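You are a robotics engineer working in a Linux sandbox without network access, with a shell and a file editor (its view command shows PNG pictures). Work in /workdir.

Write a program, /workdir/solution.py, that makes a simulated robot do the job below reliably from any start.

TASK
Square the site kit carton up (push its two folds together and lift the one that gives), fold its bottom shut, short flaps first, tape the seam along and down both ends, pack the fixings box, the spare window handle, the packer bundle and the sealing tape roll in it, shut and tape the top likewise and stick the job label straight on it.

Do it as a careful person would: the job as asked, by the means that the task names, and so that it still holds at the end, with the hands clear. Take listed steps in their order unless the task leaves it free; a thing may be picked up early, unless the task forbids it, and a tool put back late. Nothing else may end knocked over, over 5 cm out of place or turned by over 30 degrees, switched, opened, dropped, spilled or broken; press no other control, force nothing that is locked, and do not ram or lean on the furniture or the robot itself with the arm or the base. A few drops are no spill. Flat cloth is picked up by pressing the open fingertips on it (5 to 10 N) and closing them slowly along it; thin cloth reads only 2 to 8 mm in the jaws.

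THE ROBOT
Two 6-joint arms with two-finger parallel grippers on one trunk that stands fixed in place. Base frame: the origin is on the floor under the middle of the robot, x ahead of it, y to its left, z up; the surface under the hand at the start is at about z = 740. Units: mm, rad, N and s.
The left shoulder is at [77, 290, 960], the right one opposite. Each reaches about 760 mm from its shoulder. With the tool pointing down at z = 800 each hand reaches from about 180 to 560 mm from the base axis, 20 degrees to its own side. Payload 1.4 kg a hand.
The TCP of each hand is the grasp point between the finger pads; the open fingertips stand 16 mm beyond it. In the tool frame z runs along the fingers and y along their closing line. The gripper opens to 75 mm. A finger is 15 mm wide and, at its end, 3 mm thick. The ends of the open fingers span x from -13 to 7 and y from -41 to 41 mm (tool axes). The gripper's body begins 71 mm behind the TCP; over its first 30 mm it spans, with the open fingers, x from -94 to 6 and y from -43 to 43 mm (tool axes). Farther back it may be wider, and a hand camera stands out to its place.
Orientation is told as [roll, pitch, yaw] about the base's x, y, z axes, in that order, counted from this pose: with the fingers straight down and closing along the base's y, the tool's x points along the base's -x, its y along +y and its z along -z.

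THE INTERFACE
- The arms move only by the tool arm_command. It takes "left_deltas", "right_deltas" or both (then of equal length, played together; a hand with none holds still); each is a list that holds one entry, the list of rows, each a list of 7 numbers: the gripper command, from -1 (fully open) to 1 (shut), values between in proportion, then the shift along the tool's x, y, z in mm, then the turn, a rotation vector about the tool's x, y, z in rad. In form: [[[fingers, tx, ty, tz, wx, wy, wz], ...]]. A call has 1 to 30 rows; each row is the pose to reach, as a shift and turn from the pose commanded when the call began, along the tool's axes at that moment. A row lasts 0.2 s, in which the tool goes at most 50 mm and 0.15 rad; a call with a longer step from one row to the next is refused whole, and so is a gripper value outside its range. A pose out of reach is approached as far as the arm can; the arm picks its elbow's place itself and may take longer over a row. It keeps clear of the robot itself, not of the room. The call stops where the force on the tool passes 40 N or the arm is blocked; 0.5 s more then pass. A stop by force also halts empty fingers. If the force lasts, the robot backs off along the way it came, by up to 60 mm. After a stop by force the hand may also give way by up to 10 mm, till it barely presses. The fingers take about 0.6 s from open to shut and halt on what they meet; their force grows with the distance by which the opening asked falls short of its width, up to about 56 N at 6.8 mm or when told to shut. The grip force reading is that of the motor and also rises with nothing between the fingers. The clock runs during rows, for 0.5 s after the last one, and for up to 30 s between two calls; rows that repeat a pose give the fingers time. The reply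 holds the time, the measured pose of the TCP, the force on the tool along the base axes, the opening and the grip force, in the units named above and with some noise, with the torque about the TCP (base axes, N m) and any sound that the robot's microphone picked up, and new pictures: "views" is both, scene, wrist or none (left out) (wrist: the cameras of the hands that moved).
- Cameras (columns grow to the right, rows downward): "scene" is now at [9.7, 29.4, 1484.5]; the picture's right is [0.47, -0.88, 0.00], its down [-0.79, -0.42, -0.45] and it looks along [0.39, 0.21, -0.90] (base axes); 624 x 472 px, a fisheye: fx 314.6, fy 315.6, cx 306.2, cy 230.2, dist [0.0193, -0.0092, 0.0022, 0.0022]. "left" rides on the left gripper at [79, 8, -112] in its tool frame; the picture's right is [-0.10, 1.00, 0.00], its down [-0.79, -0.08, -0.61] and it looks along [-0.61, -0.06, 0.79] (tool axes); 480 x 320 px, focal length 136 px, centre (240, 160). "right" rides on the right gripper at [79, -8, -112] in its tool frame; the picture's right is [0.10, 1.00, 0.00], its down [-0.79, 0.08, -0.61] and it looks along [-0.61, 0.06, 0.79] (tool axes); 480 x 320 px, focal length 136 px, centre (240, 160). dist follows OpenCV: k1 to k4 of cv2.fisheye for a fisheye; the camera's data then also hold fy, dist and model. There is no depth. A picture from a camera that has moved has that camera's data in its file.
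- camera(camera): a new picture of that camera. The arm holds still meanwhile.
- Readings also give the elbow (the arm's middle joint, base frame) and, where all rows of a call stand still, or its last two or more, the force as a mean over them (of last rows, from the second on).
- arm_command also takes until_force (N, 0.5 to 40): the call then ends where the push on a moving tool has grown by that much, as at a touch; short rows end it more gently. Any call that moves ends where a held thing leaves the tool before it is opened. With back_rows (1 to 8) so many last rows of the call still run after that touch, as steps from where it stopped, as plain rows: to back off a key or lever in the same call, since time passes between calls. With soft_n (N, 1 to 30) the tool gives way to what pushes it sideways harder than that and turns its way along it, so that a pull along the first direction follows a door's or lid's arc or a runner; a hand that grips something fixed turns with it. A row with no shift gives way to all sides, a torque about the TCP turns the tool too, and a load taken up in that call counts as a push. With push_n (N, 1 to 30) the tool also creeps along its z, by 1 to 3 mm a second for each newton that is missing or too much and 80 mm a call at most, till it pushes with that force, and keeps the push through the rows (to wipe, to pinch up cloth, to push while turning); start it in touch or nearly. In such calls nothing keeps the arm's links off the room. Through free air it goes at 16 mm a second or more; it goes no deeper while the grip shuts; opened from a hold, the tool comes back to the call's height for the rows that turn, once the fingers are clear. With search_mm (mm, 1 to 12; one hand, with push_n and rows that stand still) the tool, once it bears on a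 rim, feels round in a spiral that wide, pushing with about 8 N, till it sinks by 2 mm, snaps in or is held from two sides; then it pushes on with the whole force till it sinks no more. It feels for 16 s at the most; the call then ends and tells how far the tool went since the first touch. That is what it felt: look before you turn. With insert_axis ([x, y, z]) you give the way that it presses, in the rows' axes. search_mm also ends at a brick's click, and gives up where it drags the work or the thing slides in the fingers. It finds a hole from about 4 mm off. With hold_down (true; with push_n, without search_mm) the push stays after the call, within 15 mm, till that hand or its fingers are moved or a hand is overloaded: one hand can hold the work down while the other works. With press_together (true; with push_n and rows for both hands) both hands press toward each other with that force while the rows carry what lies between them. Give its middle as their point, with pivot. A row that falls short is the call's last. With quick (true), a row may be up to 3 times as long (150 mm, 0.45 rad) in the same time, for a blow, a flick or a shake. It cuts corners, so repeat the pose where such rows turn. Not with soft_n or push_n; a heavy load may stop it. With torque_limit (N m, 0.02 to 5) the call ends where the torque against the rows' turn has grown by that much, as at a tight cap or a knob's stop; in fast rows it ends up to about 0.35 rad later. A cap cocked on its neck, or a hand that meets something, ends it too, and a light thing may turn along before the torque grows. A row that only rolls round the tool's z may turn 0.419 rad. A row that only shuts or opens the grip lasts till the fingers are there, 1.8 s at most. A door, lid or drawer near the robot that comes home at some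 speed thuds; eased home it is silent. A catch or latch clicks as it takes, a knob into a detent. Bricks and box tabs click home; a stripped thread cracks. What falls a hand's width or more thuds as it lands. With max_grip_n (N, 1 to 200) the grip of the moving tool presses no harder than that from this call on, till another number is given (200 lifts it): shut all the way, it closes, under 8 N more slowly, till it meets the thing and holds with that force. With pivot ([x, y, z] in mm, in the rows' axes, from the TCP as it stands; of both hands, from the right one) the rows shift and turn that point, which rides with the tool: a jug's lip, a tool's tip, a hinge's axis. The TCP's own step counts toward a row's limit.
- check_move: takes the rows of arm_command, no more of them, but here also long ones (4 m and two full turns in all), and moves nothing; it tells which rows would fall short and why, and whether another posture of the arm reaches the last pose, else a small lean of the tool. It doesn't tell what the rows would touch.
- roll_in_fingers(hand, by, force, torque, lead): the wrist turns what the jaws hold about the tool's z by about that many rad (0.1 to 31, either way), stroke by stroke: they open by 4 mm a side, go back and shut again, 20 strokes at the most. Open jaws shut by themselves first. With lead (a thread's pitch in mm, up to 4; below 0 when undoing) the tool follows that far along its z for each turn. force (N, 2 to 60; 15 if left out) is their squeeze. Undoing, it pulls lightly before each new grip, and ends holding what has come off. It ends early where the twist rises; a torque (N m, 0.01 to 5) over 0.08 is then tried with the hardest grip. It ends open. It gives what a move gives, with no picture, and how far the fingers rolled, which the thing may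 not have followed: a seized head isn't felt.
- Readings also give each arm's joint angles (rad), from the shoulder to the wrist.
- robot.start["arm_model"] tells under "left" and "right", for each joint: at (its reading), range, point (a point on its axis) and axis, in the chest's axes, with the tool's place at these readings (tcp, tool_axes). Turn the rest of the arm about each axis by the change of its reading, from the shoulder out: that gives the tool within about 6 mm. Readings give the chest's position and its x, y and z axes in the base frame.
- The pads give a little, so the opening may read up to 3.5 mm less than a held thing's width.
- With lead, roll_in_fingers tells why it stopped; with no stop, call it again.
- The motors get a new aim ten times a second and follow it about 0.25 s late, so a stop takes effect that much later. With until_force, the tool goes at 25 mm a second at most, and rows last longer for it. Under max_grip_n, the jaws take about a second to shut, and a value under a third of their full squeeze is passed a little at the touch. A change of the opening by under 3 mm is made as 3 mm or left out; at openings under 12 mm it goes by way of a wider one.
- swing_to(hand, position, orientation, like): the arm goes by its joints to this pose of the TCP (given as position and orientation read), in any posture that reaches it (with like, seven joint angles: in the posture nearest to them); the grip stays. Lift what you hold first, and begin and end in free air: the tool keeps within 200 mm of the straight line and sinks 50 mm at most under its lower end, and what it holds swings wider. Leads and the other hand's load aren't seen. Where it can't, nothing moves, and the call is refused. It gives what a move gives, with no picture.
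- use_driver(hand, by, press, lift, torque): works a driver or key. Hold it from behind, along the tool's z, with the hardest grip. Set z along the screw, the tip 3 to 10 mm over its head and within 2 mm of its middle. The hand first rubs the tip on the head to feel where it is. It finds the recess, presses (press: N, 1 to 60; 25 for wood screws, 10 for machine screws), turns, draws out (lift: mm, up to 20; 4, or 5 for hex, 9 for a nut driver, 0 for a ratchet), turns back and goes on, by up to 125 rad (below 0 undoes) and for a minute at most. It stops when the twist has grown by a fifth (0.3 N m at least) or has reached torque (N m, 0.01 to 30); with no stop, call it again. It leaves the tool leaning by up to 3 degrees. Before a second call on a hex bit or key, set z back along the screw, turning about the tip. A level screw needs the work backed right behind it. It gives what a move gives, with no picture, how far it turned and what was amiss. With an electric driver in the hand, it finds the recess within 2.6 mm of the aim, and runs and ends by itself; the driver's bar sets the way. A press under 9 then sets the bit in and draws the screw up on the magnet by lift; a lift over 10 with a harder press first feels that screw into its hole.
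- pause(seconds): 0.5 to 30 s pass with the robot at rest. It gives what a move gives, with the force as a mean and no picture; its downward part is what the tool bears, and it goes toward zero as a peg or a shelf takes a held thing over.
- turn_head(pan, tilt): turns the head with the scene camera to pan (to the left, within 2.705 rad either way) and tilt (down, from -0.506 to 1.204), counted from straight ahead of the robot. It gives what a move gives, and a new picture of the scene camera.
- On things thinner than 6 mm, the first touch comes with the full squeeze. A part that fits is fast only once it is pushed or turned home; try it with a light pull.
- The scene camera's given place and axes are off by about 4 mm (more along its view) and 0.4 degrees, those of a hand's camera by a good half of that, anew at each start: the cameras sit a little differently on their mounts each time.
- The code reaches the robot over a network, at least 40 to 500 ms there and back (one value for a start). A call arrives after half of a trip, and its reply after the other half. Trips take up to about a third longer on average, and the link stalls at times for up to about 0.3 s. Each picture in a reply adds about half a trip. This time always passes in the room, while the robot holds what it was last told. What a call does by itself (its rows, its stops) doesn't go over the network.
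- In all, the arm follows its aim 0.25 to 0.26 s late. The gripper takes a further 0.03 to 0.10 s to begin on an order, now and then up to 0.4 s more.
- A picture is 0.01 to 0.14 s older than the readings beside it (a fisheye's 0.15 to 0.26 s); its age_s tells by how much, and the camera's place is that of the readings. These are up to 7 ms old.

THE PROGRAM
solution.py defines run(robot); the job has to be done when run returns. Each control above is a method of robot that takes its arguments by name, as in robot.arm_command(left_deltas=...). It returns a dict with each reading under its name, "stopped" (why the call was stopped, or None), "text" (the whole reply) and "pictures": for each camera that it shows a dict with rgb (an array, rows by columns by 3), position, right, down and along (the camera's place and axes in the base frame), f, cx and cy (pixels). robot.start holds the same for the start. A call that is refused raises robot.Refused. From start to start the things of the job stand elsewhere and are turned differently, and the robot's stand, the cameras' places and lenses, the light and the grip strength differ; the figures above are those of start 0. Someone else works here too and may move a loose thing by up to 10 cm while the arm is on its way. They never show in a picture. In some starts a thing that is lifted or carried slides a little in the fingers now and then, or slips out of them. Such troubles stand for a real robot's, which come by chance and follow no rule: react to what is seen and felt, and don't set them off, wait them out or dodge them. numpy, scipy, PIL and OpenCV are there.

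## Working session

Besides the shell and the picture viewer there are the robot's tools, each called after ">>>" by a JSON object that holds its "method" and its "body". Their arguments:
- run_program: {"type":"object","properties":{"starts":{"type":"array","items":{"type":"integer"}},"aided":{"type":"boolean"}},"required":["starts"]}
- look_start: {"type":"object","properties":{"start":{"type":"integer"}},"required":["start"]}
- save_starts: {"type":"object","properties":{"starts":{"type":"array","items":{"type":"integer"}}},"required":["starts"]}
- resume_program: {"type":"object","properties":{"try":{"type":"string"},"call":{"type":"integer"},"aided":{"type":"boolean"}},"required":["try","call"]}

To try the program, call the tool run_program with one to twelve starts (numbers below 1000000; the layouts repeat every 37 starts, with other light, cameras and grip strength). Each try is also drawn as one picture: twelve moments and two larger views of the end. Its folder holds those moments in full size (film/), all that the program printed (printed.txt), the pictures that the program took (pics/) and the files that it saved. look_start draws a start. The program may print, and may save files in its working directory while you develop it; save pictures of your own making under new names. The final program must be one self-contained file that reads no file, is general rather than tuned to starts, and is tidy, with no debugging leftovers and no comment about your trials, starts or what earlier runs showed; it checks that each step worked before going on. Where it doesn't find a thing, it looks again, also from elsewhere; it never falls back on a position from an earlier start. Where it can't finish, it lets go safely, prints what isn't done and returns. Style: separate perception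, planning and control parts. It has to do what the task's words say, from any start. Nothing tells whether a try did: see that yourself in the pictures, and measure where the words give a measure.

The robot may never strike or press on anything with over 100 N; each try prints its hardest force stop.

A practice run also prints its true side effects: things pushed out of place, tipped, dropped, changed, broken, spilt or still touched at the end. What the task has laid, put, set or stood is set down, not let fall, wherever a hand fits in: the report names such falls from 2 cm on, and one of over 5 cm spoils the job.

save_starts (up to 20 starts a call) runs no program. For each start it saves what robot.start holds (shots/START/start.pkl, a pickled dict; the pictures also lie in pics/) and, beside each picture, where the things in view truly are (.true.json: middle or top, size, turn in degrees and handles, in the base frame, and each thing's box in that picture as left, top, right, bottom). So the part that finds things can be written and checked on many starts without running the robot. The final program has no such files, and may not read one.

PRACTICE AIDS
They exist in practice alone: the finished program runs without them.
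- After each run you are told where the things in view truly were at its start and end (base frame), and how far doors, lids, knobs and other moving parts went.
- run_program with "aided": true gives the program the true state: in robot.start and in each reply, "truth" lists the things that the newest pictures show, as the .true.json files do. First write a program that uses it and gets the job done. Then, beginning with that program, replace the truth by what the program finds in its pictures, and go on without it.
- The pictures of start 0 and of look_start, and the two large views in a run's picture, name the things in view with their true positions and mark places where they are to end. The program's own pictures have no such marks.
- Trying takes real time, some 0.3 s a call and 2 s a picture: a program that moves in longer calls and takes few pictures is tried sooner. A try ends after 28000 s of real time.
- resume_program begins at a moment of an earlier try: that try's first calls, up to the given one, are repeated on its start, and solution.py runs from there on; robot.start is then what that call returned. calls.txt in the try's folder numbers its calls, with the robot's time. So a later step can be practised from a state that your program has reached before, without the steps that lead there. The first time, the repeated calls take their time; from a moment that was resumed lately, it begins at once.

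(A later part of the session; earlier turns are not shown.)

>>> {"method": "run_program", "body": {"starts": [583,682,729,570,572,579,740,743,745,748,752,757]}}

```text
start 583: the program ran to its end; ended at 2131 s after 978 calls; force stops 0; side effects: none; picture: runs/106_start583/film.png
truly, at the start (base frame, mm): fixings box middle [412.0, -11.0, 756.0], turned 13.0 degrees; site kit carton inside top [431.0, -185.0, 818.0], turned -128.0 degrees; spare window handle middle [592.0, 187.0, 749.0], turned 28.0 degrees; packer bundle middle [449.0, 184.0, 752.0], turned 68.0 degrees; sealing tape roll middle [348.0, 73.0, 750.0], turned -93.0 degrees; job label middle [580.0, 21.0, 815.0], turned -94.0 degrees; site kit carton back bottom flap middle [303.0, -276.0, 751.0], turned to 0.0 degrees (shut 90.0, open 0.0); site kit carton front bottom flap middle [396.0, -158.0, 742.0], turned to 0.0 degrees (shut 90.0, open 0.0); site kit carton left bottom flap middle [421.0, -133.0, 748.0], turned to 0.0 degrees (shut 90.0, open 0.0); site kit carton back wall middle [371.0, -329.0, 751.0], turned to 178.0 degrees (shut 90.0, open 0.0); site kit carton left wall middle [485.0, -184.0, 748.0], turned to 2.0 degrees (shut 90.0, open 0.0); site kit carton back top flap middle [439.0, -382.0, 751.0], turned to 0.0 degrees (shut 90.0, open 0.0); site kit carton left top flap middle [550.0, -235.0, 748.0], turned to 0.0 degrees (shut 90.0, open 0.0); label feeder middle [606.0, 20.0, 777.0], turned -94.0 degrees
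truly, at the end (base frame, mm): sealing tape roll middle [424.0, -121.0, 789.0], turned -114.0 degrees; job label middle [439.0, -77.0, 840.0], turned -116.0 degrees; red tape gun middle [446.0, -624.0, 769.0], turned 26.0 degrees
truly, parts that move: site kit carton back bottom flap turns from 90 (shut) to 0 (open) degrees: 0 at the start, -7.8 to 90.3 on the way, 90 at the end; site kit carton front bottom flap turns from 90 (shut) to 0 (open) degrees: 0 at the start, -0.4 to 90.3 on the way, 90 at the end; site kit carton left bottom flap turns from 90 (shut) to 0 (open) degrees: 0 at the start, 0 to 146.5 on the way, 89.7 at the end; site kit carton back wall turns from 90 (shut) to 0 (open) degrees: 178 at the start, 45 to 178 on the way, 90.6 at the end; site kit carton left wall turns from 90 (shut) to 0 (open) degrees: 2 at the start, 2 to 135 on the way, 87.5 at the end; site kit carton back top flap turns from 90 (shut) to 0 (open) degrees: 0 at the start, -1.2 to 90.2 on the way, 90.2 at the end; site kit carton left top flap turns from 90 (shut) to 0 (open) degrees: 0 at the start, 0 to 144.2 on the way, 89.9 at the end; site kit carton right bottom flap turns from 90 (shut) to 0 (open) degrees: -0 at the start, -0 to 151.6 on the way, 89.7 at the end
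#978 ended after 18 put the tape gun back

start 682: the program ran to its end; ended at 2101 s after 932 calls; force stops 0; side effects: none; picture: runs/106_start682/film.png
truly, at the start (base frame, mm): site kit carton middle [446.0, -276.0, 742.0], turned -68.0 degrees; fixings box middle [353.0, -41.0, 756.0], turned 102.0 degrees; site kit carton inside top [407.0, -292.0, 818.0], turned -68.0 degrees; spare window handle middle [483.0, 122.0, 749.0], turned -103.0 degrees; packer bundle middle [363.0, 88.0, 752.0], turned -105.0 degrees; sealing tape roll middle [363.0, 216.0, 750.0], turned 28.0 degrees; job label middle [619.0, 101.0, 815.0], turned -106.0 degrees; site kit carton left bottom flap middle [356.0, -275.0, 748.0], turned to 0.0 degrees (shut 90.0, open 0.0); site kit carton front bottom flap middle [366.0, -309.0, 742.0], turned to 0.0 degrees (shut 90.0, open 0.0); site kit carton left wall middle [432.0, -244.0, 748.0], turned to 2.0 degrees (shut 90.0, open 0.0); site kit carton left top flap middle [509.0, -213.0, 748.0], turned to 0.0 degrees (shut 90.0, open 0.0); site kit carton front top flap middle [526.0, -244.0, 742.0], turned to 0.0 degrees (shut 90.0, open 0.0); site kit carton back bottom flap middle [422.0, -448.0, 751.0], turned to 0.0 degrees (shut 90.0, open 0.0); site kit carton back wall middle [502.0, -415.0, 751.0], turned to 178.0 degrees (shut 90.0, open 0.0); site kit carton back top flap middle [582.0, -383.0, 751.0], turned to 0.0 degrees (shut 90.0, open 0.0); red tape gun middle [529.0, -603.0, 769.0], turned 24.0 degrees
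truly, at the end (base frame, mm): site kit carton middle [418.0, -117.0, 790.0], turned 159.0 degrees; sealing tape roll middle [441.0, -68.0, 789.0], turned 3.0 degrees; job label middle [435.0, -81.0, 840.0], turned -112.0 degrees
truly, parts that move: site kit carton left bottom flap turns from 90 (shut) to 0 (open) degrees: 0 at the start, 0 to 147.4 on the way, 89.7 at the end; site kit carton front bottom flap turns from 90 (shut) to 0 (open) degrees: 0 at the start, -0.8 to 90.3 on the way, 90 at the end; site kit carton left wall turns from 90 (shut) to 0 (open) degrees: 2 at the start, 2 to 135 on the way, 88.3 at the end; site kit carton left top flap turns from 90 (shut) to 0 (open) degrees: 0 at the start, -1.5 to 142.7 on the way, 87 at the end; site kit carton front top flap turns from 90 (shut) to 0 (open) degrees: 0 at the start, -1.7 to 90.3 on the way, 90.1 at the end; site kit carton back bottom flap turns from 90 (shut) to 0 (open) degrees: 0 at the start, -7.5 to 89.9 on the way, 89.9 at the end; site kit carton back wall turns from 90 (shut) to 0 (open) degrees: 178 at the start, 45 to 178 on the way, 90.5 at the end; site kit carton back top flap turns from 90 (shut) to 0 (open) degrees: 0 at the start, -0.3 to 90 on the way, 89.9 at the end
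Trouble: stopped in row 5 (left hand): the held thing left the tool; the commanded pose is now the measured one.
Trouble: stopped in row 16 (right hand): the arm was blocked; the commanded pose is now the measured one.
#932 ended after 18 put the tape gun back

start 729: the program ran to its end; ended at 2178 s after 947 calls; force stops 0; side effects: none; picture: runs/106_start729/film.png
truly, at the start (base frame, mm): site kit carton middle [351.0, -251.0, 742.0], turned -87.0 degrees; fixings box middle [439.0, 176.0, 756.0], turned 174.0 degrees; site kit carton inside top [309.0, -253.0, 818.0], turned -87.0 degrees; spare window handle middle [550.0, -176.0, 749.0], turned 18.0 degrees; packer bundle middle [347.0, 26.0, 752.0], turned -171.0 degrees; sealing tape roll middle [256.0, 152.0, 750.0], turned -27.0 degrees; job label middle [580.0, 52.0, 815.0], turned -72.0 degrees; site kit carton left wall middle [349.0, -216.0, 748.0], turned to 2.0 degrees (shut 90.0, open 0.0); site kit carton left bottom flap middle [267.0, -221.0, 748.0], turned to 0.0 degrees (shut 90.0, open 0.0); site kit carton front bottom flap middle [265.0, -256.0, 742.0], turned to 0.0 degrees (shut 90.0, open 0.0); site kit carton left top flap middle [431.0, -211.0, 748.0], turned to 0.0 degrees (shut 90.0, open 0.0); site kit carton front top flap middle [437.0, -246.0, 742.0], turned to 0.0 degrees (shut 90.0, open 0.0); site kit carton back wall middle [359.0, -401.0, 751.0], turned to 178.0 degrees (shut 90.0, open 0.0); site kit carton back bottom flap middle [273.0, -406.0, 751.0], turned to 0.0 degrees (shut 90.0, open 0.0); site kit carton back top flap middle [446.0, -396.0, 751.0], turned to 0.0 degrees (shut 90.0, open 0.0); label feeder middle [605.0, 61.0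, 777.0], turned -72.0 degrees
truly, at the end (base frame, mm): site kit carton middle [452.0, -242.0, 790.0], turned 179.0 degrees; fixings box middle [446.0, -192.0, 763.0], turned -179.0 degrees; sealing tape roll middle [459.0, -184.0, 789.0], turned -89.0 degrees; job label middle [451.0, -135.0, 841.0], turned -94.0 degrees
truly, parts that move: site kit carton left wall turns from 90 (shut) to 0 (open) degrees: 2 at the start, 2 to 135 on the way, 87.5 at the end; site kit carton left bottom flap turns from 90 (shut) to 0 (open) degrees: 0 at the start, 0 to 149.6 on the way, 89.7 at the end; site kit carton front bottom flap turns from 90 (shut) to 0 (open) degrees: 0 at the start, 0 to 90.4 on the way, 90 at the end; site kit carton left top flap turns from 90 (shut) to 0 (open) degrees: 0 at the start, 0 to 144.2 on the way, 89.8 at the end; site kit carton front top flap turns from 90 (shut) to 0 (open) degrees: 0 at the start, 0 to 90.3 on the way, 90.1 at the end; site kit carton back wall turns from 90 (shut) to 0 (open) degrees: 178 at the start, 45 to 178 on the way, 90.5 at the end; site kit carton back bottom flap turns from 90 (shut) to 0 (open) degrees: 0 at the start, -8.8 to 89.8 on the way, 89.8 at the end; site kit carton back top flap turns from 90 (shut) to 0 (open) degrees: 0 at the start, 0 to 89 on the way, 88.8 at the end
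Trouble: stopped in row 6 (left hand): the held thing left the tool; the commanded pose is now the measured one.
Trouble: stopped in row 8 (right hand): the held thing left the tool; the commanded pose is now the measured one.
#947 ended after 18 put the tape gun back

start 570: the program ran to its end; ended at 2443 s after 988 calls; force stops 0; side effects: none; picture: runs/106_start570/film.png
truly, at the start (base frame, mm): site kit carton middle [523.0, -206.0, 742.0], turned -98.0 degrees; fixings box middle [602.0, -21.0, 756.0], turned -34.0 degrees; site kit carton inside top [482.0, -200.0, 818.0], turned -98.0 degrees; spare window handle middle [582.0, 172.0, 749.0], turned 98.0 degrees; packer bundle middle [460.0, 80.0, 752.0], turned -176.0 degrees; sealing tape roll middle [412.0, 233.0, 750.0], turned -54.0 degrees; job label middle [720.0, 67.0, 815.0], turned -84.0 degrees; site kit carton left bottom flap middle [446.0, -160.0, 748.0], turned to 0.0 degrees (shut 90.0, open 0.0); site kit carton front bottom flap middle [438.0, -194.0, 742.0], turned to 0.0 degrees (shut 90.0, open 0.0); site kit carton back bottom flap middle [417.0, -343.0, 751.0], turned to 0.0 degrees (shut 90.0, open 0.0); site kit carton left wall middle [528.0, -171.0, 748.0], turned to 2.0 degrees (shut 90.0, open 0.0); site kit carton back wall middle [502.0, -355.0, 751.0], turned to 178.0 degrees (shut 90.0, open 0.0); site kit carton left top flap middle [610.0, -183.0, 748.0], turned to 0.0 degrees (shut 90.0, open 0.0); site kit carton back top flap middle [588.0, -367.0, 751.0], turned to 0.0 degrees (shut 90.0, open 0.0)
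truly, at the end (base frame, mm): site kit carton middle [427.0, -107.0, 790.0], turned 160.0 degrees; sealing tape roll middle [452.0, -56.0, 789.0], turned 168.0 degrees; job label middle [462.0, -2.0, 840.0], turned -113.0 degrees
truly, parts that move: site kit carton left bottom flap turns from 90 (shut) to 0 (open) degrees: 0 at the start, 0 to 147.8 on the way, 89.7 at the end; site kit carton front bottom flap turns from 90 (shut) to 0 (open) degrees: 0 at the start, -1.9 to 90.3 on the way, 90.1 at the end; site kit carton back bottom flap turns from 90 (shut) to 0 (open) degrees: 0 at the start, -7.6 to 90.2 on the way, 90 at the end; site kit carton left wall turns from 90 (shut) to 0 (open) degrees: 2 at the start, 2 to 135 on the way, 87.8 at the end; site kit carton back wall turns from 90 (shut) to 0 (open) degrees: 178 at the start, 45 to 178 on the way, 90.5 at the end; site kit carton left top flap turns from 90 (shut) to 0 (open) degrees: 0 at the start, -1.5 to 141.5 on the way, 87.1 at the end; site kit carton back top flap turns from 90 (shut) to 0 (open) degrees: 0 at the start, -0.6 to 89.9 on the way, 89.9 at the end; site kit carton front top flap turns from 90 (shut) to 0 (open) degrees: 0 at the start, -1 to 90.3 on the way, 90 at the end
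Trouble: the fixings box has been moved.
#988 ended after 18 put the tape gun back

start 572: the program ran to its end; ended at 2256 s after 949 calls; force stops 0; side effects: none; picture: runs/106_start572/film.png
truly, at the start (base frame, mm): fixings box middle [417.0, 210.0, 756.0], turned -91.0 degrees; site kit carton inside top [488.0, -125.0, 818.0], turned -90.0 degrees; spare window handle middle [568.0, 223.0, 749.0], turned 34.0 degrees; packer bundle middle [736.0, 14.0, 752.0], turned 155.0 degrees; sealing tape roll middle [606.0, 68.0, 750.0], turned -92.0 degrees; job label middle [710.0, 130.0, 815.0], turned -90.0 degrees; site kit carton left bottom flap middle [448.0, -90.0, 748.0], turned to 0.0 degrees (shut 90.0, open 0.0); site kit carton front bottom flap middle [444.0, -125.0, 742.0], turned to 0.0 degrees (shut 90.0, open 0.0); site kit carton back bottom flap middle [444.0, -275.0, 751.0], turned to 0.0 degrees (shut 90.0, open 0.0); site kit carton left wall middle [530.0, -90.0, 748.0], turned to 2.0 degrees (shut 90.0, open 0.0); site kit carton back wall middle [530.0, -275.0, 751.0], turned to 178.0 degrees (shut 90.0, open 0.0); site kit carton left top flap middle [612.0, -90.0, 748.0], turned to 0.0 degrees (shut 90.0, open 0.0); site kit carton back top flap middle [616.0, -275.0, 751.0], turned to 0.0 degrees (shut 90.0, open 0.0); label feeder middle [736.0, 130.0, 777.0], turned -90.0 degrees
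truly, at the end (base frame, mm): site kit carton middle [423.0, -130.0, 790.0], turned 158.0 degrees; sealing tape roll middle [445.0, -76.0, 789.0], turned -171.0 degrees; job label middle [458.0, -30.0, 840.0], turned -111.0 degrees
truly, parts that move: site kit carton left bottom flap turns from 90 (shut) to 0 (open) degrees: 0 at the start, 0 to 145.9 on the way, 89.7 at the end; site kit carton front bottom flap turns from 90 (shut) to 0 (open) degrees: 0 at the start, -2.7 to 90.3 on the way, 90 at the end; site kit carton back bottom flap turns from 90 (shut) to 0 (open) degrees: 0 at the start, -6.4 to 90 on the way, 89.9 at the end; site kit carton left wall turns from 90 (shut) to 0 (open) degrees: 2 at the start, 2 to 135 on the way, 87.5 at the end; site kit carton back wall turns from 90 (shut) to 0 (open) degrees: 178 at the start, 45 to 178 on the way, 90.4 at the end; site kit carton left top flap turns from 90 (shut) to 0 (open) degrees: 0 at the start, 0 to 144.2 on the way, 87.5 at the end; site kit carton back top flap turns from 90 (shut) to 0 (open) degrees: 0 at the start, -0.9 to 89.8 on the way, 89.8 at the end; site kit carton front top flap turns from 90 (shut) to 0 (open) degrees: 0 at the start, -1.7 to 90.3 on the way, 90 at the end
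Trouble: the fixings box has been moved.
#949 ended after 18 put the tape gun back

start 579: the program ran to its end; ended at 2073 s after 915 calls; force stops 0; side effects: none; picture: runs/106_start579/film.png
truly, at the start (base frame, mm): fixings box middle [340.0, 43.0, 756.0], turned 2.0 degrees; site kit carton inside top [468.0, -187.0, 818.0], turned -79.0 degrees; spare window handle middle [470.0, 42.0, 749.0], turned -65.0 degrees; packer bundle middle [404.0, 283.0, 752.0], turned 176.0 degrees; sealing tape roll middle [388.0, 173.0, 750.0], turned 147.0 degrees; job label middle [635.0, 47.0, 815.0], turned -68.0 degrees; site kit carton left bottom flap middle [421.0, -160.0, 748.0], turned to 0.0 degrees (shut 90.0, open 0.0); site kit carton front bottom flap middle [425.0, -195.0, 742.0], turned to 0.0 degrees (shut 90.0, open 0.0); site kit carton left wall middle [502.0, -144.0, 748.0], turned to 2.0 degrees (shut 90.0, open 0.0); site kit carton back bottom flap middle [454.0, -342.0, 751.0], turned to 0.0 degrees (shut 90.0, open 0.0); site kit carton left top flap middle [583.0, -128.0, 748.0], turned to 0.0 degrees (shut 90.0, open 0.0); site kit carton back wall middle [539.0, -325.0, 751.0], turned to 178.0 degrees (shut 90.0, open 0.0); site kit carton back top flap middle [623.0, -308.0, 751.0], turned to 0.0 degrees (shut 90.0, open 0.0); label feeder middle [659.0, 57.0, 777.0], turned -68.0 degrees
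truly, at the end (base frame, mm): sealing tape roll middle [410.0, -116.0, 789.0], turned 122.0 degrees; job label middle [426.0, -64.0, 840.0], turned -117.0 degrees
truly, parts that move: site kit carton left bottom flap turns from 90 (shut) to 0 (open) degrees: 0 at the start, 0 to 146.7 on the way, 89.7 at the end; site kit carton front bottom flap turns from 90 (shut) to 0 (open) degrees: 0 at the start, -0.1 to 90.4 on the way, 90.1 at the end; site kit carton left wall turns from 90 (shut) to 0 (open) degrees: 2 at the start, 2 to 135 on the way, 89.7 at the end; site kit carton back bottom flap turns from 90 (shut) to 0 (open) degrees: 0 at the start, -9.6 to 90 on the way, 90 at the end; site kit carton left top flap turns from 90 (shut) to 0 (open) degrees: 0 at the start, -2 to 144.2 on the way, 87.5 at the end; site kit carton back wall turns from 90 (shut) to 0 (open) degrees: 178 at the start, 45 to 178 on the way, 90.5 at the end; site kit carton back top flap turns from 90 (shut) to 0 (open) degrees: 0 at the start, -0.5 to 90 on the way, 90 at the end; site kit carton front top flap turns from 90 (shut) to 0 (open) degrees: 0 at the start, -0.4 to 90.3 on the way, 90 at the end
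#915 ended after 18 put the tape gun back

start 740: the program ran to its end; ended at 1634 s after 618 calls; force stops 0; side effects: none; picture: runs/106_start740/film.png
truly, at the start (base frame, mm): site kit carton middle [486.0, -177.0, 742.0], turned -76.0 degrees; fixings box middle [465.0, 310.0, 756.0], turned -94.0 degrees; site kit carton inside top [445.0, -188.0, 818.0], turned -76.0 degrees; spare window handle middle [479.0, 86.0, 749.0], turned -72.0 degrees; packer bundle middle [347.0, 34.0, 752.0], turned -8.0 degrees; sealing tape roll middle [350.0, 180.0, 750.0], turned 130.0 degrees; job label middle [600.0, 109.0, 815.0], turned -117.0 degrees; site kit carton left bottom flap middle [397.0, -163.0, 748.0], turned to 0.0 degrees (shut 90.0, open 0.0); site kit carton front bottom flap middle [402.0, -198.0, 742.0], turned to 0.0 degrees (shut 90.0, open 0.0); site kit carton left wall middle [477.0, -143.0, 748.0], turned to 2.0 degrees (shut 90.0, open 0.0); site kit carton back bottom flap middle [439.0, -344.0, 751.0], turned to 0.0 degrees (shut 90.0, open 0.0); site kit carton left top flap middle [557.0, -123.0, 748.0], turned to 0.0 degrees (shut 90.0, open 0.0); site kit carton back wall middle [522.0, -323.0, 751.0], turned to 178.0 degrees (shut 90.0, open 0.0); site kit carton back top flap middle [606.0, -301.0, 751.0], turned to 0.0 degrees (shut 90.0, open 0.0)
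truly, at the end (base frame, mm): site kit carton middle [343.0, -59.0, 790.0], turned 165.0 degrees; fixings box middle [374.0, -24.0, 762.0], turned -7.0 degrees; site kit carton inside top [364.0, 15.0, 748.0], turned 165.0 degrees; spare window handle middle [439.0, 436.0, 749.0], turned -13.0 degrees; packer bundle middle [380.0, 334.0, 752.0], turned 19.0 degrees; sealing tape roll middle [349.0, 277.0, 750.0], turned 129.0 degrees; job label middle [600.0, 109.0, 815.0], turned -117.0 degrees; red tape gun middle [394.0, -621.0, 769.0], turned 35.0 degrees; site kit carton back wall middle [382.0, 89.0, 790.0], turned to 91.1 degrees (shut 90.0, open 0.0); site kit carton back top flap middle [381.0, 88.0, 877.0], turned to 1.2 degrees (shut 90.0, open 0.0); site kit carton back bottom flap middle [371.0, 53.0, 742.0], turned to 89.9 degrees (shut 90.0, open 0.0); site kit carton right wall middle [255.0, 45.0, 790.0], turned to 88.9 degrees (shut 90.0, open 0.0)
truly, parts that move: site kit carton left bottom flap turns from 90 (shut) to 0 (open) degrees: 0 at the start, 0 to 145.9 on the way, 89.7 at the end; site kit carton front bottom flap turns from 90 (shut) to 0 (open) degrees: 0 at the start, -0.7 to 90.3 on the way, 90 at the end; site kit carton left wall turns from 90 (shut) to 0 (open) degrees: 2 at the start, 2 to 135 on the way, 88.9 at the end; site kit carton back bottom flap turns from 90 (shut) to 0 (open) degrees: 0 at the start, -7.4 to 90 on the way, 89.9 at the end; site kit carton left top flap turns from 90 (shut) to 0 (open) degrees: 0 at the start, -7.7 to 0.6 on the way, -1.3 at the end; site kit carton back wall turns from 90 (shut) to 0 (open) degrees: 178 at the start, 45 to 178 on the way, 91.1 at the end; site kit carton back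 top flap turns from 90 (shut) to 0 (open) degrees: 0 at the start, -1.3 to 3.1 on the way, 1.2 at the end; site kit carton front top flap turns from 90 (shut) to 0 (open) degrees: 0 at the start, 0 to 4.3 on the way, 1.3 at the end
Trouble: stopped in row 5 (left hand): the held thing left the tool; the commanded pose is now the measured one.
Trouble: the window handle is not in the jaws.
Trouble: the window handle is not in the jaws.
Trouble: the window handle is not in the jaws.
Trouble: the window handle is not in the jaws.
#618 FAILED in 9 pack the window handle Trouble('the window handle is not in the jaws')
  File "solution.py", line 3300, in attempt

start 743: the program ran to its end; ended at 1994 s after 862 calls; force stops 0; side effects: none; picture: runs/106_start743/film.png
truly, at the start (base frame, mm): fixings box middle [391.0, 160.0, 756.0], turned 27.0 degrees; site kit carton inside top [413.0, -33.0, 818.0], turned -91.0 degrees; spare window handle middle [500.0, 365.0, 749.0], turned 68.0 degrees; packer bundle middle [597.0, 163.0, 752.0], turned 154.0 degrees; sealing tape roll middle [398.0, 319.0, 750.0], turned -102.0 degrees; job label middle [707.0, 186.0, 815.0], turned -100.0 degrees; site kit carton front bottom flap middle [369.0, -33.0, 742.0], turned to 0.0 degrees (shut 90.0, open 0.0); site kit carton left bottom flap middle [373.0, 2.0, 748.0], turned to 0.0 degrees (shut 90.0, open 0.0); site kit carton back bottom flap middle [367.0, -183.0, 751.0], turned to 0.0 degrees (shut 90.0, open 0.0); site kit carton left wall middle [456.0, 1.0, 748.0], turned to 2.0 degrees (shut 90.0, open 0.0); site kit carton back wall middle [453.0, -184.0, 751.0], turned to 178.0 degrees (shut 90.0, open 0.0); site kit carton left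 top flap middle [538.0, 0.0, 748.0], turned to 0.0 degrees (shut 90.0, open 0.0); site kit carton back top flap middle [540.0, -185.0, 751.0], turned to 0.0 degrees (shut 90.0, open 0.0); label feeder middle [732.0, 181.0, 777.0], turned -100.0 degrees
truly, at the end (base frame, mm): site kit carton middle [418.0, -116.0, 790.0], turned 159.0 degrees; fixings box middle [433.0, -67.0, 763.0], turned -19.0 degrees; sealing tape roll middle [447.0, -68.0, 789.0], turned -121.0 degrees; job label middle [456.0, -13.0, 840.0], turned -110.0 degrees
truly, parts that move: site kit carton front bottom flap turns from 90 (shut) to 0 (open) degrees: 0 at the start, -0.5 to 90.3 on the way, 90 at the end; site kit carton left bottom flap turns from 90 (shut) to 0 (open) degrees: 0 at the start, 0 to 144.2 on the way, 89.7 at the end; site kit carton back bottom flap turns from 90 (shut) to 0 (open) degrees: 0 at the start, -7 to 90.1 on the way, 89.9 at the end; site kit carton left wall turns from 90 (shut) to 0 (open) degrees: 2 at the start, 2 to 135 on the way, 90 at the end; site kit carton back wall turns from 90 (shut) to 0 (open) degrees: 178 at the start, 45 to 178 on the way, 90 at the end; site kit carton left top flap turns from 90 (shut) to 0 (open) degrees: 0 at the start, -1.2 to 143.3 on the way, 89.9 at the end; site kit carton back top flap turns from 90 (shut) to 0 (open) degrees: 0 at the start, -1.2 to 90.2 on the way, 90.2 at the end; site kit carton front top flap turns from 90 (shut) to 0 (open) degrees: 0 at the start, -1 to 90.4 on the way, 90.1 at the end
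Trouble: the packer bundle is not in the jaws.
#862 ended after 18 put the tape gun back

start 745: the program ran to its end; ended at 2477 s after 969 calls; force stops 0; side effects: none; picture: runs/106_start745/film.png
truly, at the start (base frame, mm): site kit carton middle [382.0, -248.0, 742.0], turned -77.0 degrees; fixings box middle [411.0, -39.0, 756.0], turned 141.0 degrees; site kit carton inside top [341.0, -257.0, 818.0], turned -77.0 degrees; spare window handle middle [551.0, -175.0, 749.0], turned 98.0 degrees; packer bundle middle [267.0, 79.0, 752.0], turned -84.0 degrees; sealing tape roll middle [445.0, 68.0, 750.0], turned 118.0 degrees; job label middle [581.0, 73.0, 815.0], turned -110.0 degrees; site kit carton left bottom flap middle [294.0, -232.0, 748.0], turned to 0.0 degrees (shut 90.0, open 0.0); site kit carton left wall middle [374.0, -214.0, 748.0], turned to 2.0 degrees (shut 90.0, open 0.0); site kit carton front bottom flap middle [298.0, -267.0, 742.0], turned to 0.0 degrees (shut 90.0, open 0.0); site kit carton left top flap middle [454.0, -195.0, 748.0], turned to 0.0 degrees (shut 90.0, open 0.0); site kit carton front top flap middle [466.0, -229.0, 742.0], turned to 0.0 degrees (shut 90.0, open 0.0); site kit carton back bottom flap middle [331.0, -413.0, 751.0], turned to 0.0 degrees (shut 90.0, open 0.0); site kit carton back wall middle [415.0, -394.0, 751.0], turned to 178.0 degrees (shut 90.0, open 0.0); site kit carton back top flap middle [499.0, -375.0, 751.0], turned to 0.0 degrees (shut 90.0, open 0.0)
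truly, at the end (base frame, mm): site kit carton middle [417.0, -122.0, 790.0], turned 157.0 degrees; sealing tape roll middle [444.0, -73.0, 789.0], turned 136.0 degrees; job label middle [435.0, -86.0, 840.0], turned -112.0 degrees
truly, parts that move: site kit carton left bottom flap turns from 90 (shut) to 0 (open) degrees: 0 at the start, 0 to 142.2 on the way, 89.7 at the end; site kit carton left wall turns from 90 (shut) to 0 (open) degrees: 2 at the start, 2 to 135 on the way, 89.2 at the end; site kit carton front bottom flap turns from 90 (shut) to 0 (open) degrees: 0 at the start, 0 to 90.3 on the way, 90 at the end; site kit carton left top flap turns from 90 (shut) to 0 (open) degrees: 0 at the start, -1.5 to 143.8 on the way, 89.8 at the end; site kit carton front top flap turns from 90 (shut) to 0 (open) degrees: 0 at the start, -0.5 to 90.3 on the way, 90.1 at the end; site kit carton back bottom flap turns from 90 (shut) to 0 (open) degrees: 0 at the start, -6.7 to 90.2 on the way, 90 at the end; site kit carton back wall turns from 90 (shut) to 0 (open) degrees: 178 at the start, 45 to 178 on the way, 90.7 at the end; site kit carton back top flap turns from 90 (shut) to 0 (open) degrees: 0 at the start, 0 to 90.1 on the way, 90 at the end
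Trouble: the sealing tape roll has been moved.
#969 ended after 18 put the tape gun back

start 748: the program ran to its end; ended at 2435 s after 944 calls; force stops 0; side effects: none; picture: runs/106_start748/film.png
truly, at the start (base frame, mm): site kit carton middle [397.0, -279.0, 742.0], turned -66.0 degrees; fixings box middle [409.0, -76.0, 756.0], turned -4.0 degrees; site kit carton inside top [359.0, -296.0, 818.0], turned -66.0 degrees; spare window handle middle [449.0, 60.0, 749.0], turned 95.0 degrees; packer bundle middle [594.0, 82.0, 752.0], turned -109.0 degrees; sealing tape roll middle [363.0, 79.0, 750.0], turned -78.0 degrees; job label middle [550.0, -71.0, 815.0], turned -103.0 degrees; site kit carton left bottom flap middle [308.0, -280.0, 748.0], turned to 0.0 degrees (shut 90.0, open 0.0); site kit carton front bottom flap middle [318.0, -314.0, 742.0], turned to 0.0 degrees (shut 90.0, open 0.0); site kit carton left wall middle [383.0, -247.0, 748.0], turned to 2.0 degrees (shut 90.0, open 0.0); site kit carton left top flap middle [459.0, -214.0, 748.0], turned to 0.0 degrees (shut 90.0, open 0.0); site kit carton back bottom flap middle [379.0, -451.0, 751.0], turned to 0.0 degrees (shut 90.0, open 0.0); site kit carton front top flap middle [477.0, -244.0, 742.0], turned to 0.0 degrees (shut 90.0, open 0.0); site kit carton back wall middle [458.0, -416.0, 751.0], turned to 178.0 degrees (shut 90.0, open 0.0); site kit carton back top flap middle [537.0, -382.0, 751.0], turned to 0.0 degrees (shut 90.0, open 0.0); label feeder middle [575.0, -76.0, 777.0], turned -103.0 degrees
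truly, at the end (base frame, mm): site kit carton middle [393.0, 42.0, 790.0], turned 162.0 degrees; site kit carton inside top [417.0, 115.0, 748.0], turned 162.0 degrees; sealing tape roll middle [413.0, 96.0, 789.0], turned -91.0 degrees; job label middle [426.0, 143.0, 840.0], turned -107.0 degrees
truly, parts that move: site kit carton left bottom flap turns from 90 (shut) to 0 (open) degrees: 0 at the start, 0 to 146.7 on the way, 89.7 at the end; site kit carton front bottom flap turns from 90 (shut) to 0 (open) degrees: 0 at the start, -0.1 to 90.3 on the way, 90.1 at the end; site kit carton left wall turns from 90 (shut) to 0 (open) degrees: 2 at the start, 2 to 135 on the way, 87.5 at the end; site kit carton left top flap turns from 90 (shut) to 0 (open) degrees: 0 at the start, 0 to 144.2 on the way, 89.7 at the end; site kit carton back bottom flap turns from 90 (shut) to 0 (open) degrees: 0 at the start, -10.1 to 90.3 on the way, 90 at the end; site kit carton front top flap turns from 90 (shut) to 0 (open) degrees: 0 at the start, -1.2 to 90.3 on the way, 90 at the end; site kit carton back wall turns from 90 (shut) to 0 (open) degrees: 178 at the start, 45 to 178 on the way, 90.6 at the end; site kit carton back top flap turns from 90 (shut) to 0 (open) degrees: 0 at the start, -1 to 89.8 on the way, 89.8 at the end
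#944 ended after 18 put the tape gun back

start 752: the program ran to its end; ended at 2173 s after 981 calls; force stops 0; side effects: none; picture: runs/106_start752/film.png
truly, at the start (base frame, mm): site kit carton middle [463.0, -283.0, 742.0], turned -80.0 degrees; fixings box middle [353.0, -49.0, 756.0], turned 21.0 degrees; site kit carton inside top [422.0, -291.0, 818.0], turned -80.0 degrees; spare window handle middle [605.0, 141.0, 749.0], turned 126.0 degrees; packer bundle middle [340.0, 84.0, 752.0], turned 73.0 degrees; sealing tape roll middle [458.0, 164.0, 750.0], turned 55.0 degrees; job label middle [617.0, -18.0, 815.0], turned -89.0 degrees; site kit carton left bottom flap middle [376.0, -264.0, 748.0], turned to 0.0 degrees (shut 90.0, open 0.0); site kit carton front bottom flap middle [378.0, -299.0, 742.0], turned to 0.0 degrees (shut 90.0, open 0.0); site kit carton left wall middle [457.0, -249.0, 748.0], turned to 2.0 degrees (shut 90.0, open 0.0); site kit carton back bottom flap middle [405.0, -446.0, 751.0], turned to 0.0 degrees (shut 90.0, open 0.0); site kit carton left top flap middle [538.0, -234.0, 748.0], turned to 0.0 degrees (shut 90.0, open 0.0); site kit carton front top flap middle [548.0, -268.0, 742.0], turned to 0.0 degrees (shut 90.0, open 0.0); site kit carton back wall middle [490.0, -431.0, 751.0], turned to 178.0 degrees (shut 90.0, open 0.0); site kit carton back top flap middle [575.0, -415.0, 751.0], turned to 0.0 degrees (shut 90.0, open 0.0); label feeder middle [643.0, -17.0, 777.0], turned -89.0 degrees
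truly, at the end (base frame, mm): site kit carton middle [400.0, 44.0, 790.0], turned 163.0 degrees; site kit carton inside top [423.0, 117.0, 748.0], turned 163.0 degrees; sealing tape roll middle [421.0, 97.0, 789.0], turned 38.0 degrees; job label middle [435.0, 159.0, 840.0], turned -106.0 degrees; red tape gun middle [436.0, -634.0, 769.0], turned 1.0 degrees
truly, parts that move: site kit carton left bottom flap turns from 90 (shut) to 0 (open) degrees: 0 at the start, 0 to 148.3 on the way, 89.7 at the end; site kit carton front bottom flap turns from 90 (shut) to 0 (open) degrees: 0 at the start, -0.2 to 90.3 on the way, 90.1 at the end; site kit carton left wall turns from 90 (shut) to 0 (open) degrees: 2 at the start, 2 to 135 on the way, 87.5 at the end; site kit carton back bottom flap turns from 90 (shut) to 0 (open) degrees: 0 at the start, -9.3 to 89.8 on the way, 89.7 at the end; site kit carton left top flap turns from 90 (shut) to 0 (open) degrees: 0 at the start, -6.2 to 144.2 on the way, 90 at the end; site kit carton front top flap turns from 90 (shut) to 0 (open) degrees: 0 at the start, 0 to 90.3 on the way, 90.1 at the end; site kit carton back wall turns from 90 (shut) to 0 (open) degrees: 178 at the start, 45 to 178 on the way, 90.6 at the end; site kit carton back top flap turns from 90 (shut) to 0 (open) degrees: 0 at the start, 0 to 89.9 on the way, 89.8 at the end
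Trouble: the packer bundle is not in the jaws.
#981 ended after 18 put the tape gun back

start 757: the program ran to its end; ended at 2188 s after 963 calls; force stops 0; side effects: none; picture: runs/106_start757/film.png
truly, at the start (base frame, mm): site kit carton middle [530.0, -125.0, 742.0], turned -90.0 degrees; fixings box middle [417.0, 210.0, 756.0], turned -91.0 degrees; site kit carton inside top [488.0, -125.0, 818.0], turned -90.0 degrees; spare window handle middle [568.0, 223.0, 749.0], turned 34.0 degrees; packer bundle middle [736.0, 14.0, 752.0], turned 155.0 degrees; sealing tape roll middle [606.0, 68.0, 750.0], turned -92.0 degrees; job label middle [710.0, 130.0, 815.0], turned -90.0 degrees; site kit carton front bottom flap middle [444.0, -125.0, 742.0], turned to 0.0 degrees (shut 90.0, open 0.0); site kit carton left bottom flap middle [448.0, -90.0, 748.0], turned to 0.0 degrees (shut 90.0, open 0.0); site kit carton back bottom flap middle [444.0, -275.0, 751.0], turned to 0.0 degrees (shut 90.0, open 0.0); site kit carton left wall middle [530.0, -90.0, 748.0], turned to 2.0 degrees (shut 90.0, open 0.0); site kit carton back wall middle [530.0, -275.0, 751.0], turned to 178.0 degrees (shut 90.0, open 0.0); site kit carton left top flap middle [612.0, -90.0, 748.0], turned to 0.0 degrees (shut 90.0, open 0.0); site kit carton back top flap middle [616.0, -275.0, 751.0], turned to 0.0 degrees (shut 90.0, open 0.0)
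truly, at the end (base frame, mm): site kit carton middle [422.0, -147.0, 790.0], turned 158.0 degrees; fixings box middle [435.0, -98.0, 763.0], turned -19.0 degrees; sealing tape roll middle [447.0, -97.0, 789.0], turned -110.0 degrees; job label middle [456.0, -44.0, 840.0], turned -111.0 degrees
truly, parts that move: site kit carton front bottom flap turns from 90 (shut) to 0 (open) degrees: 0 at the start, -1.8 to 90.3 on the way, 90 at the end; site kit carton left bottom flap turns from 90 (shut) to 0 (open) degrees: 0 at the start, 0 to 143.2 on the way, 89.7 at the end; site kit carton back bottom flap turns from 90 (shut) to 0 (open) degrees: 0 at the start, -5.3 to 90.2 on the way, 90 at the end; site kit carton left wall turns from 90 (shut) to 0 (open) degrees: 2 at the start, 2 to 135 on the way, 88.1 at the end; site kit carton back wall turns from 90 (shut) to 0 (open) degrees: 178 at the start, 45 to 178 on the way, 90.5 at the end; site kit carton left top flap turns from 90 (shut) to 0 (open) degrees: 0 at the start, -0.5 to 143.9 on the way, 89.8 at the end; site kit carton back top flap turns from 90 (shut) to 0 (open) degrees: 0 at the start, -0.9 to 89.9 on the way, 89.9 at the end; site kit carton front top flap turns from 90 (shut) to 0 (open) degrees: 0 at the start, 0 to 90.3 on the way, 90.1 at the end
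Trouble: the carton has been moved.
#963 ended after 18 put the tape gun back
```

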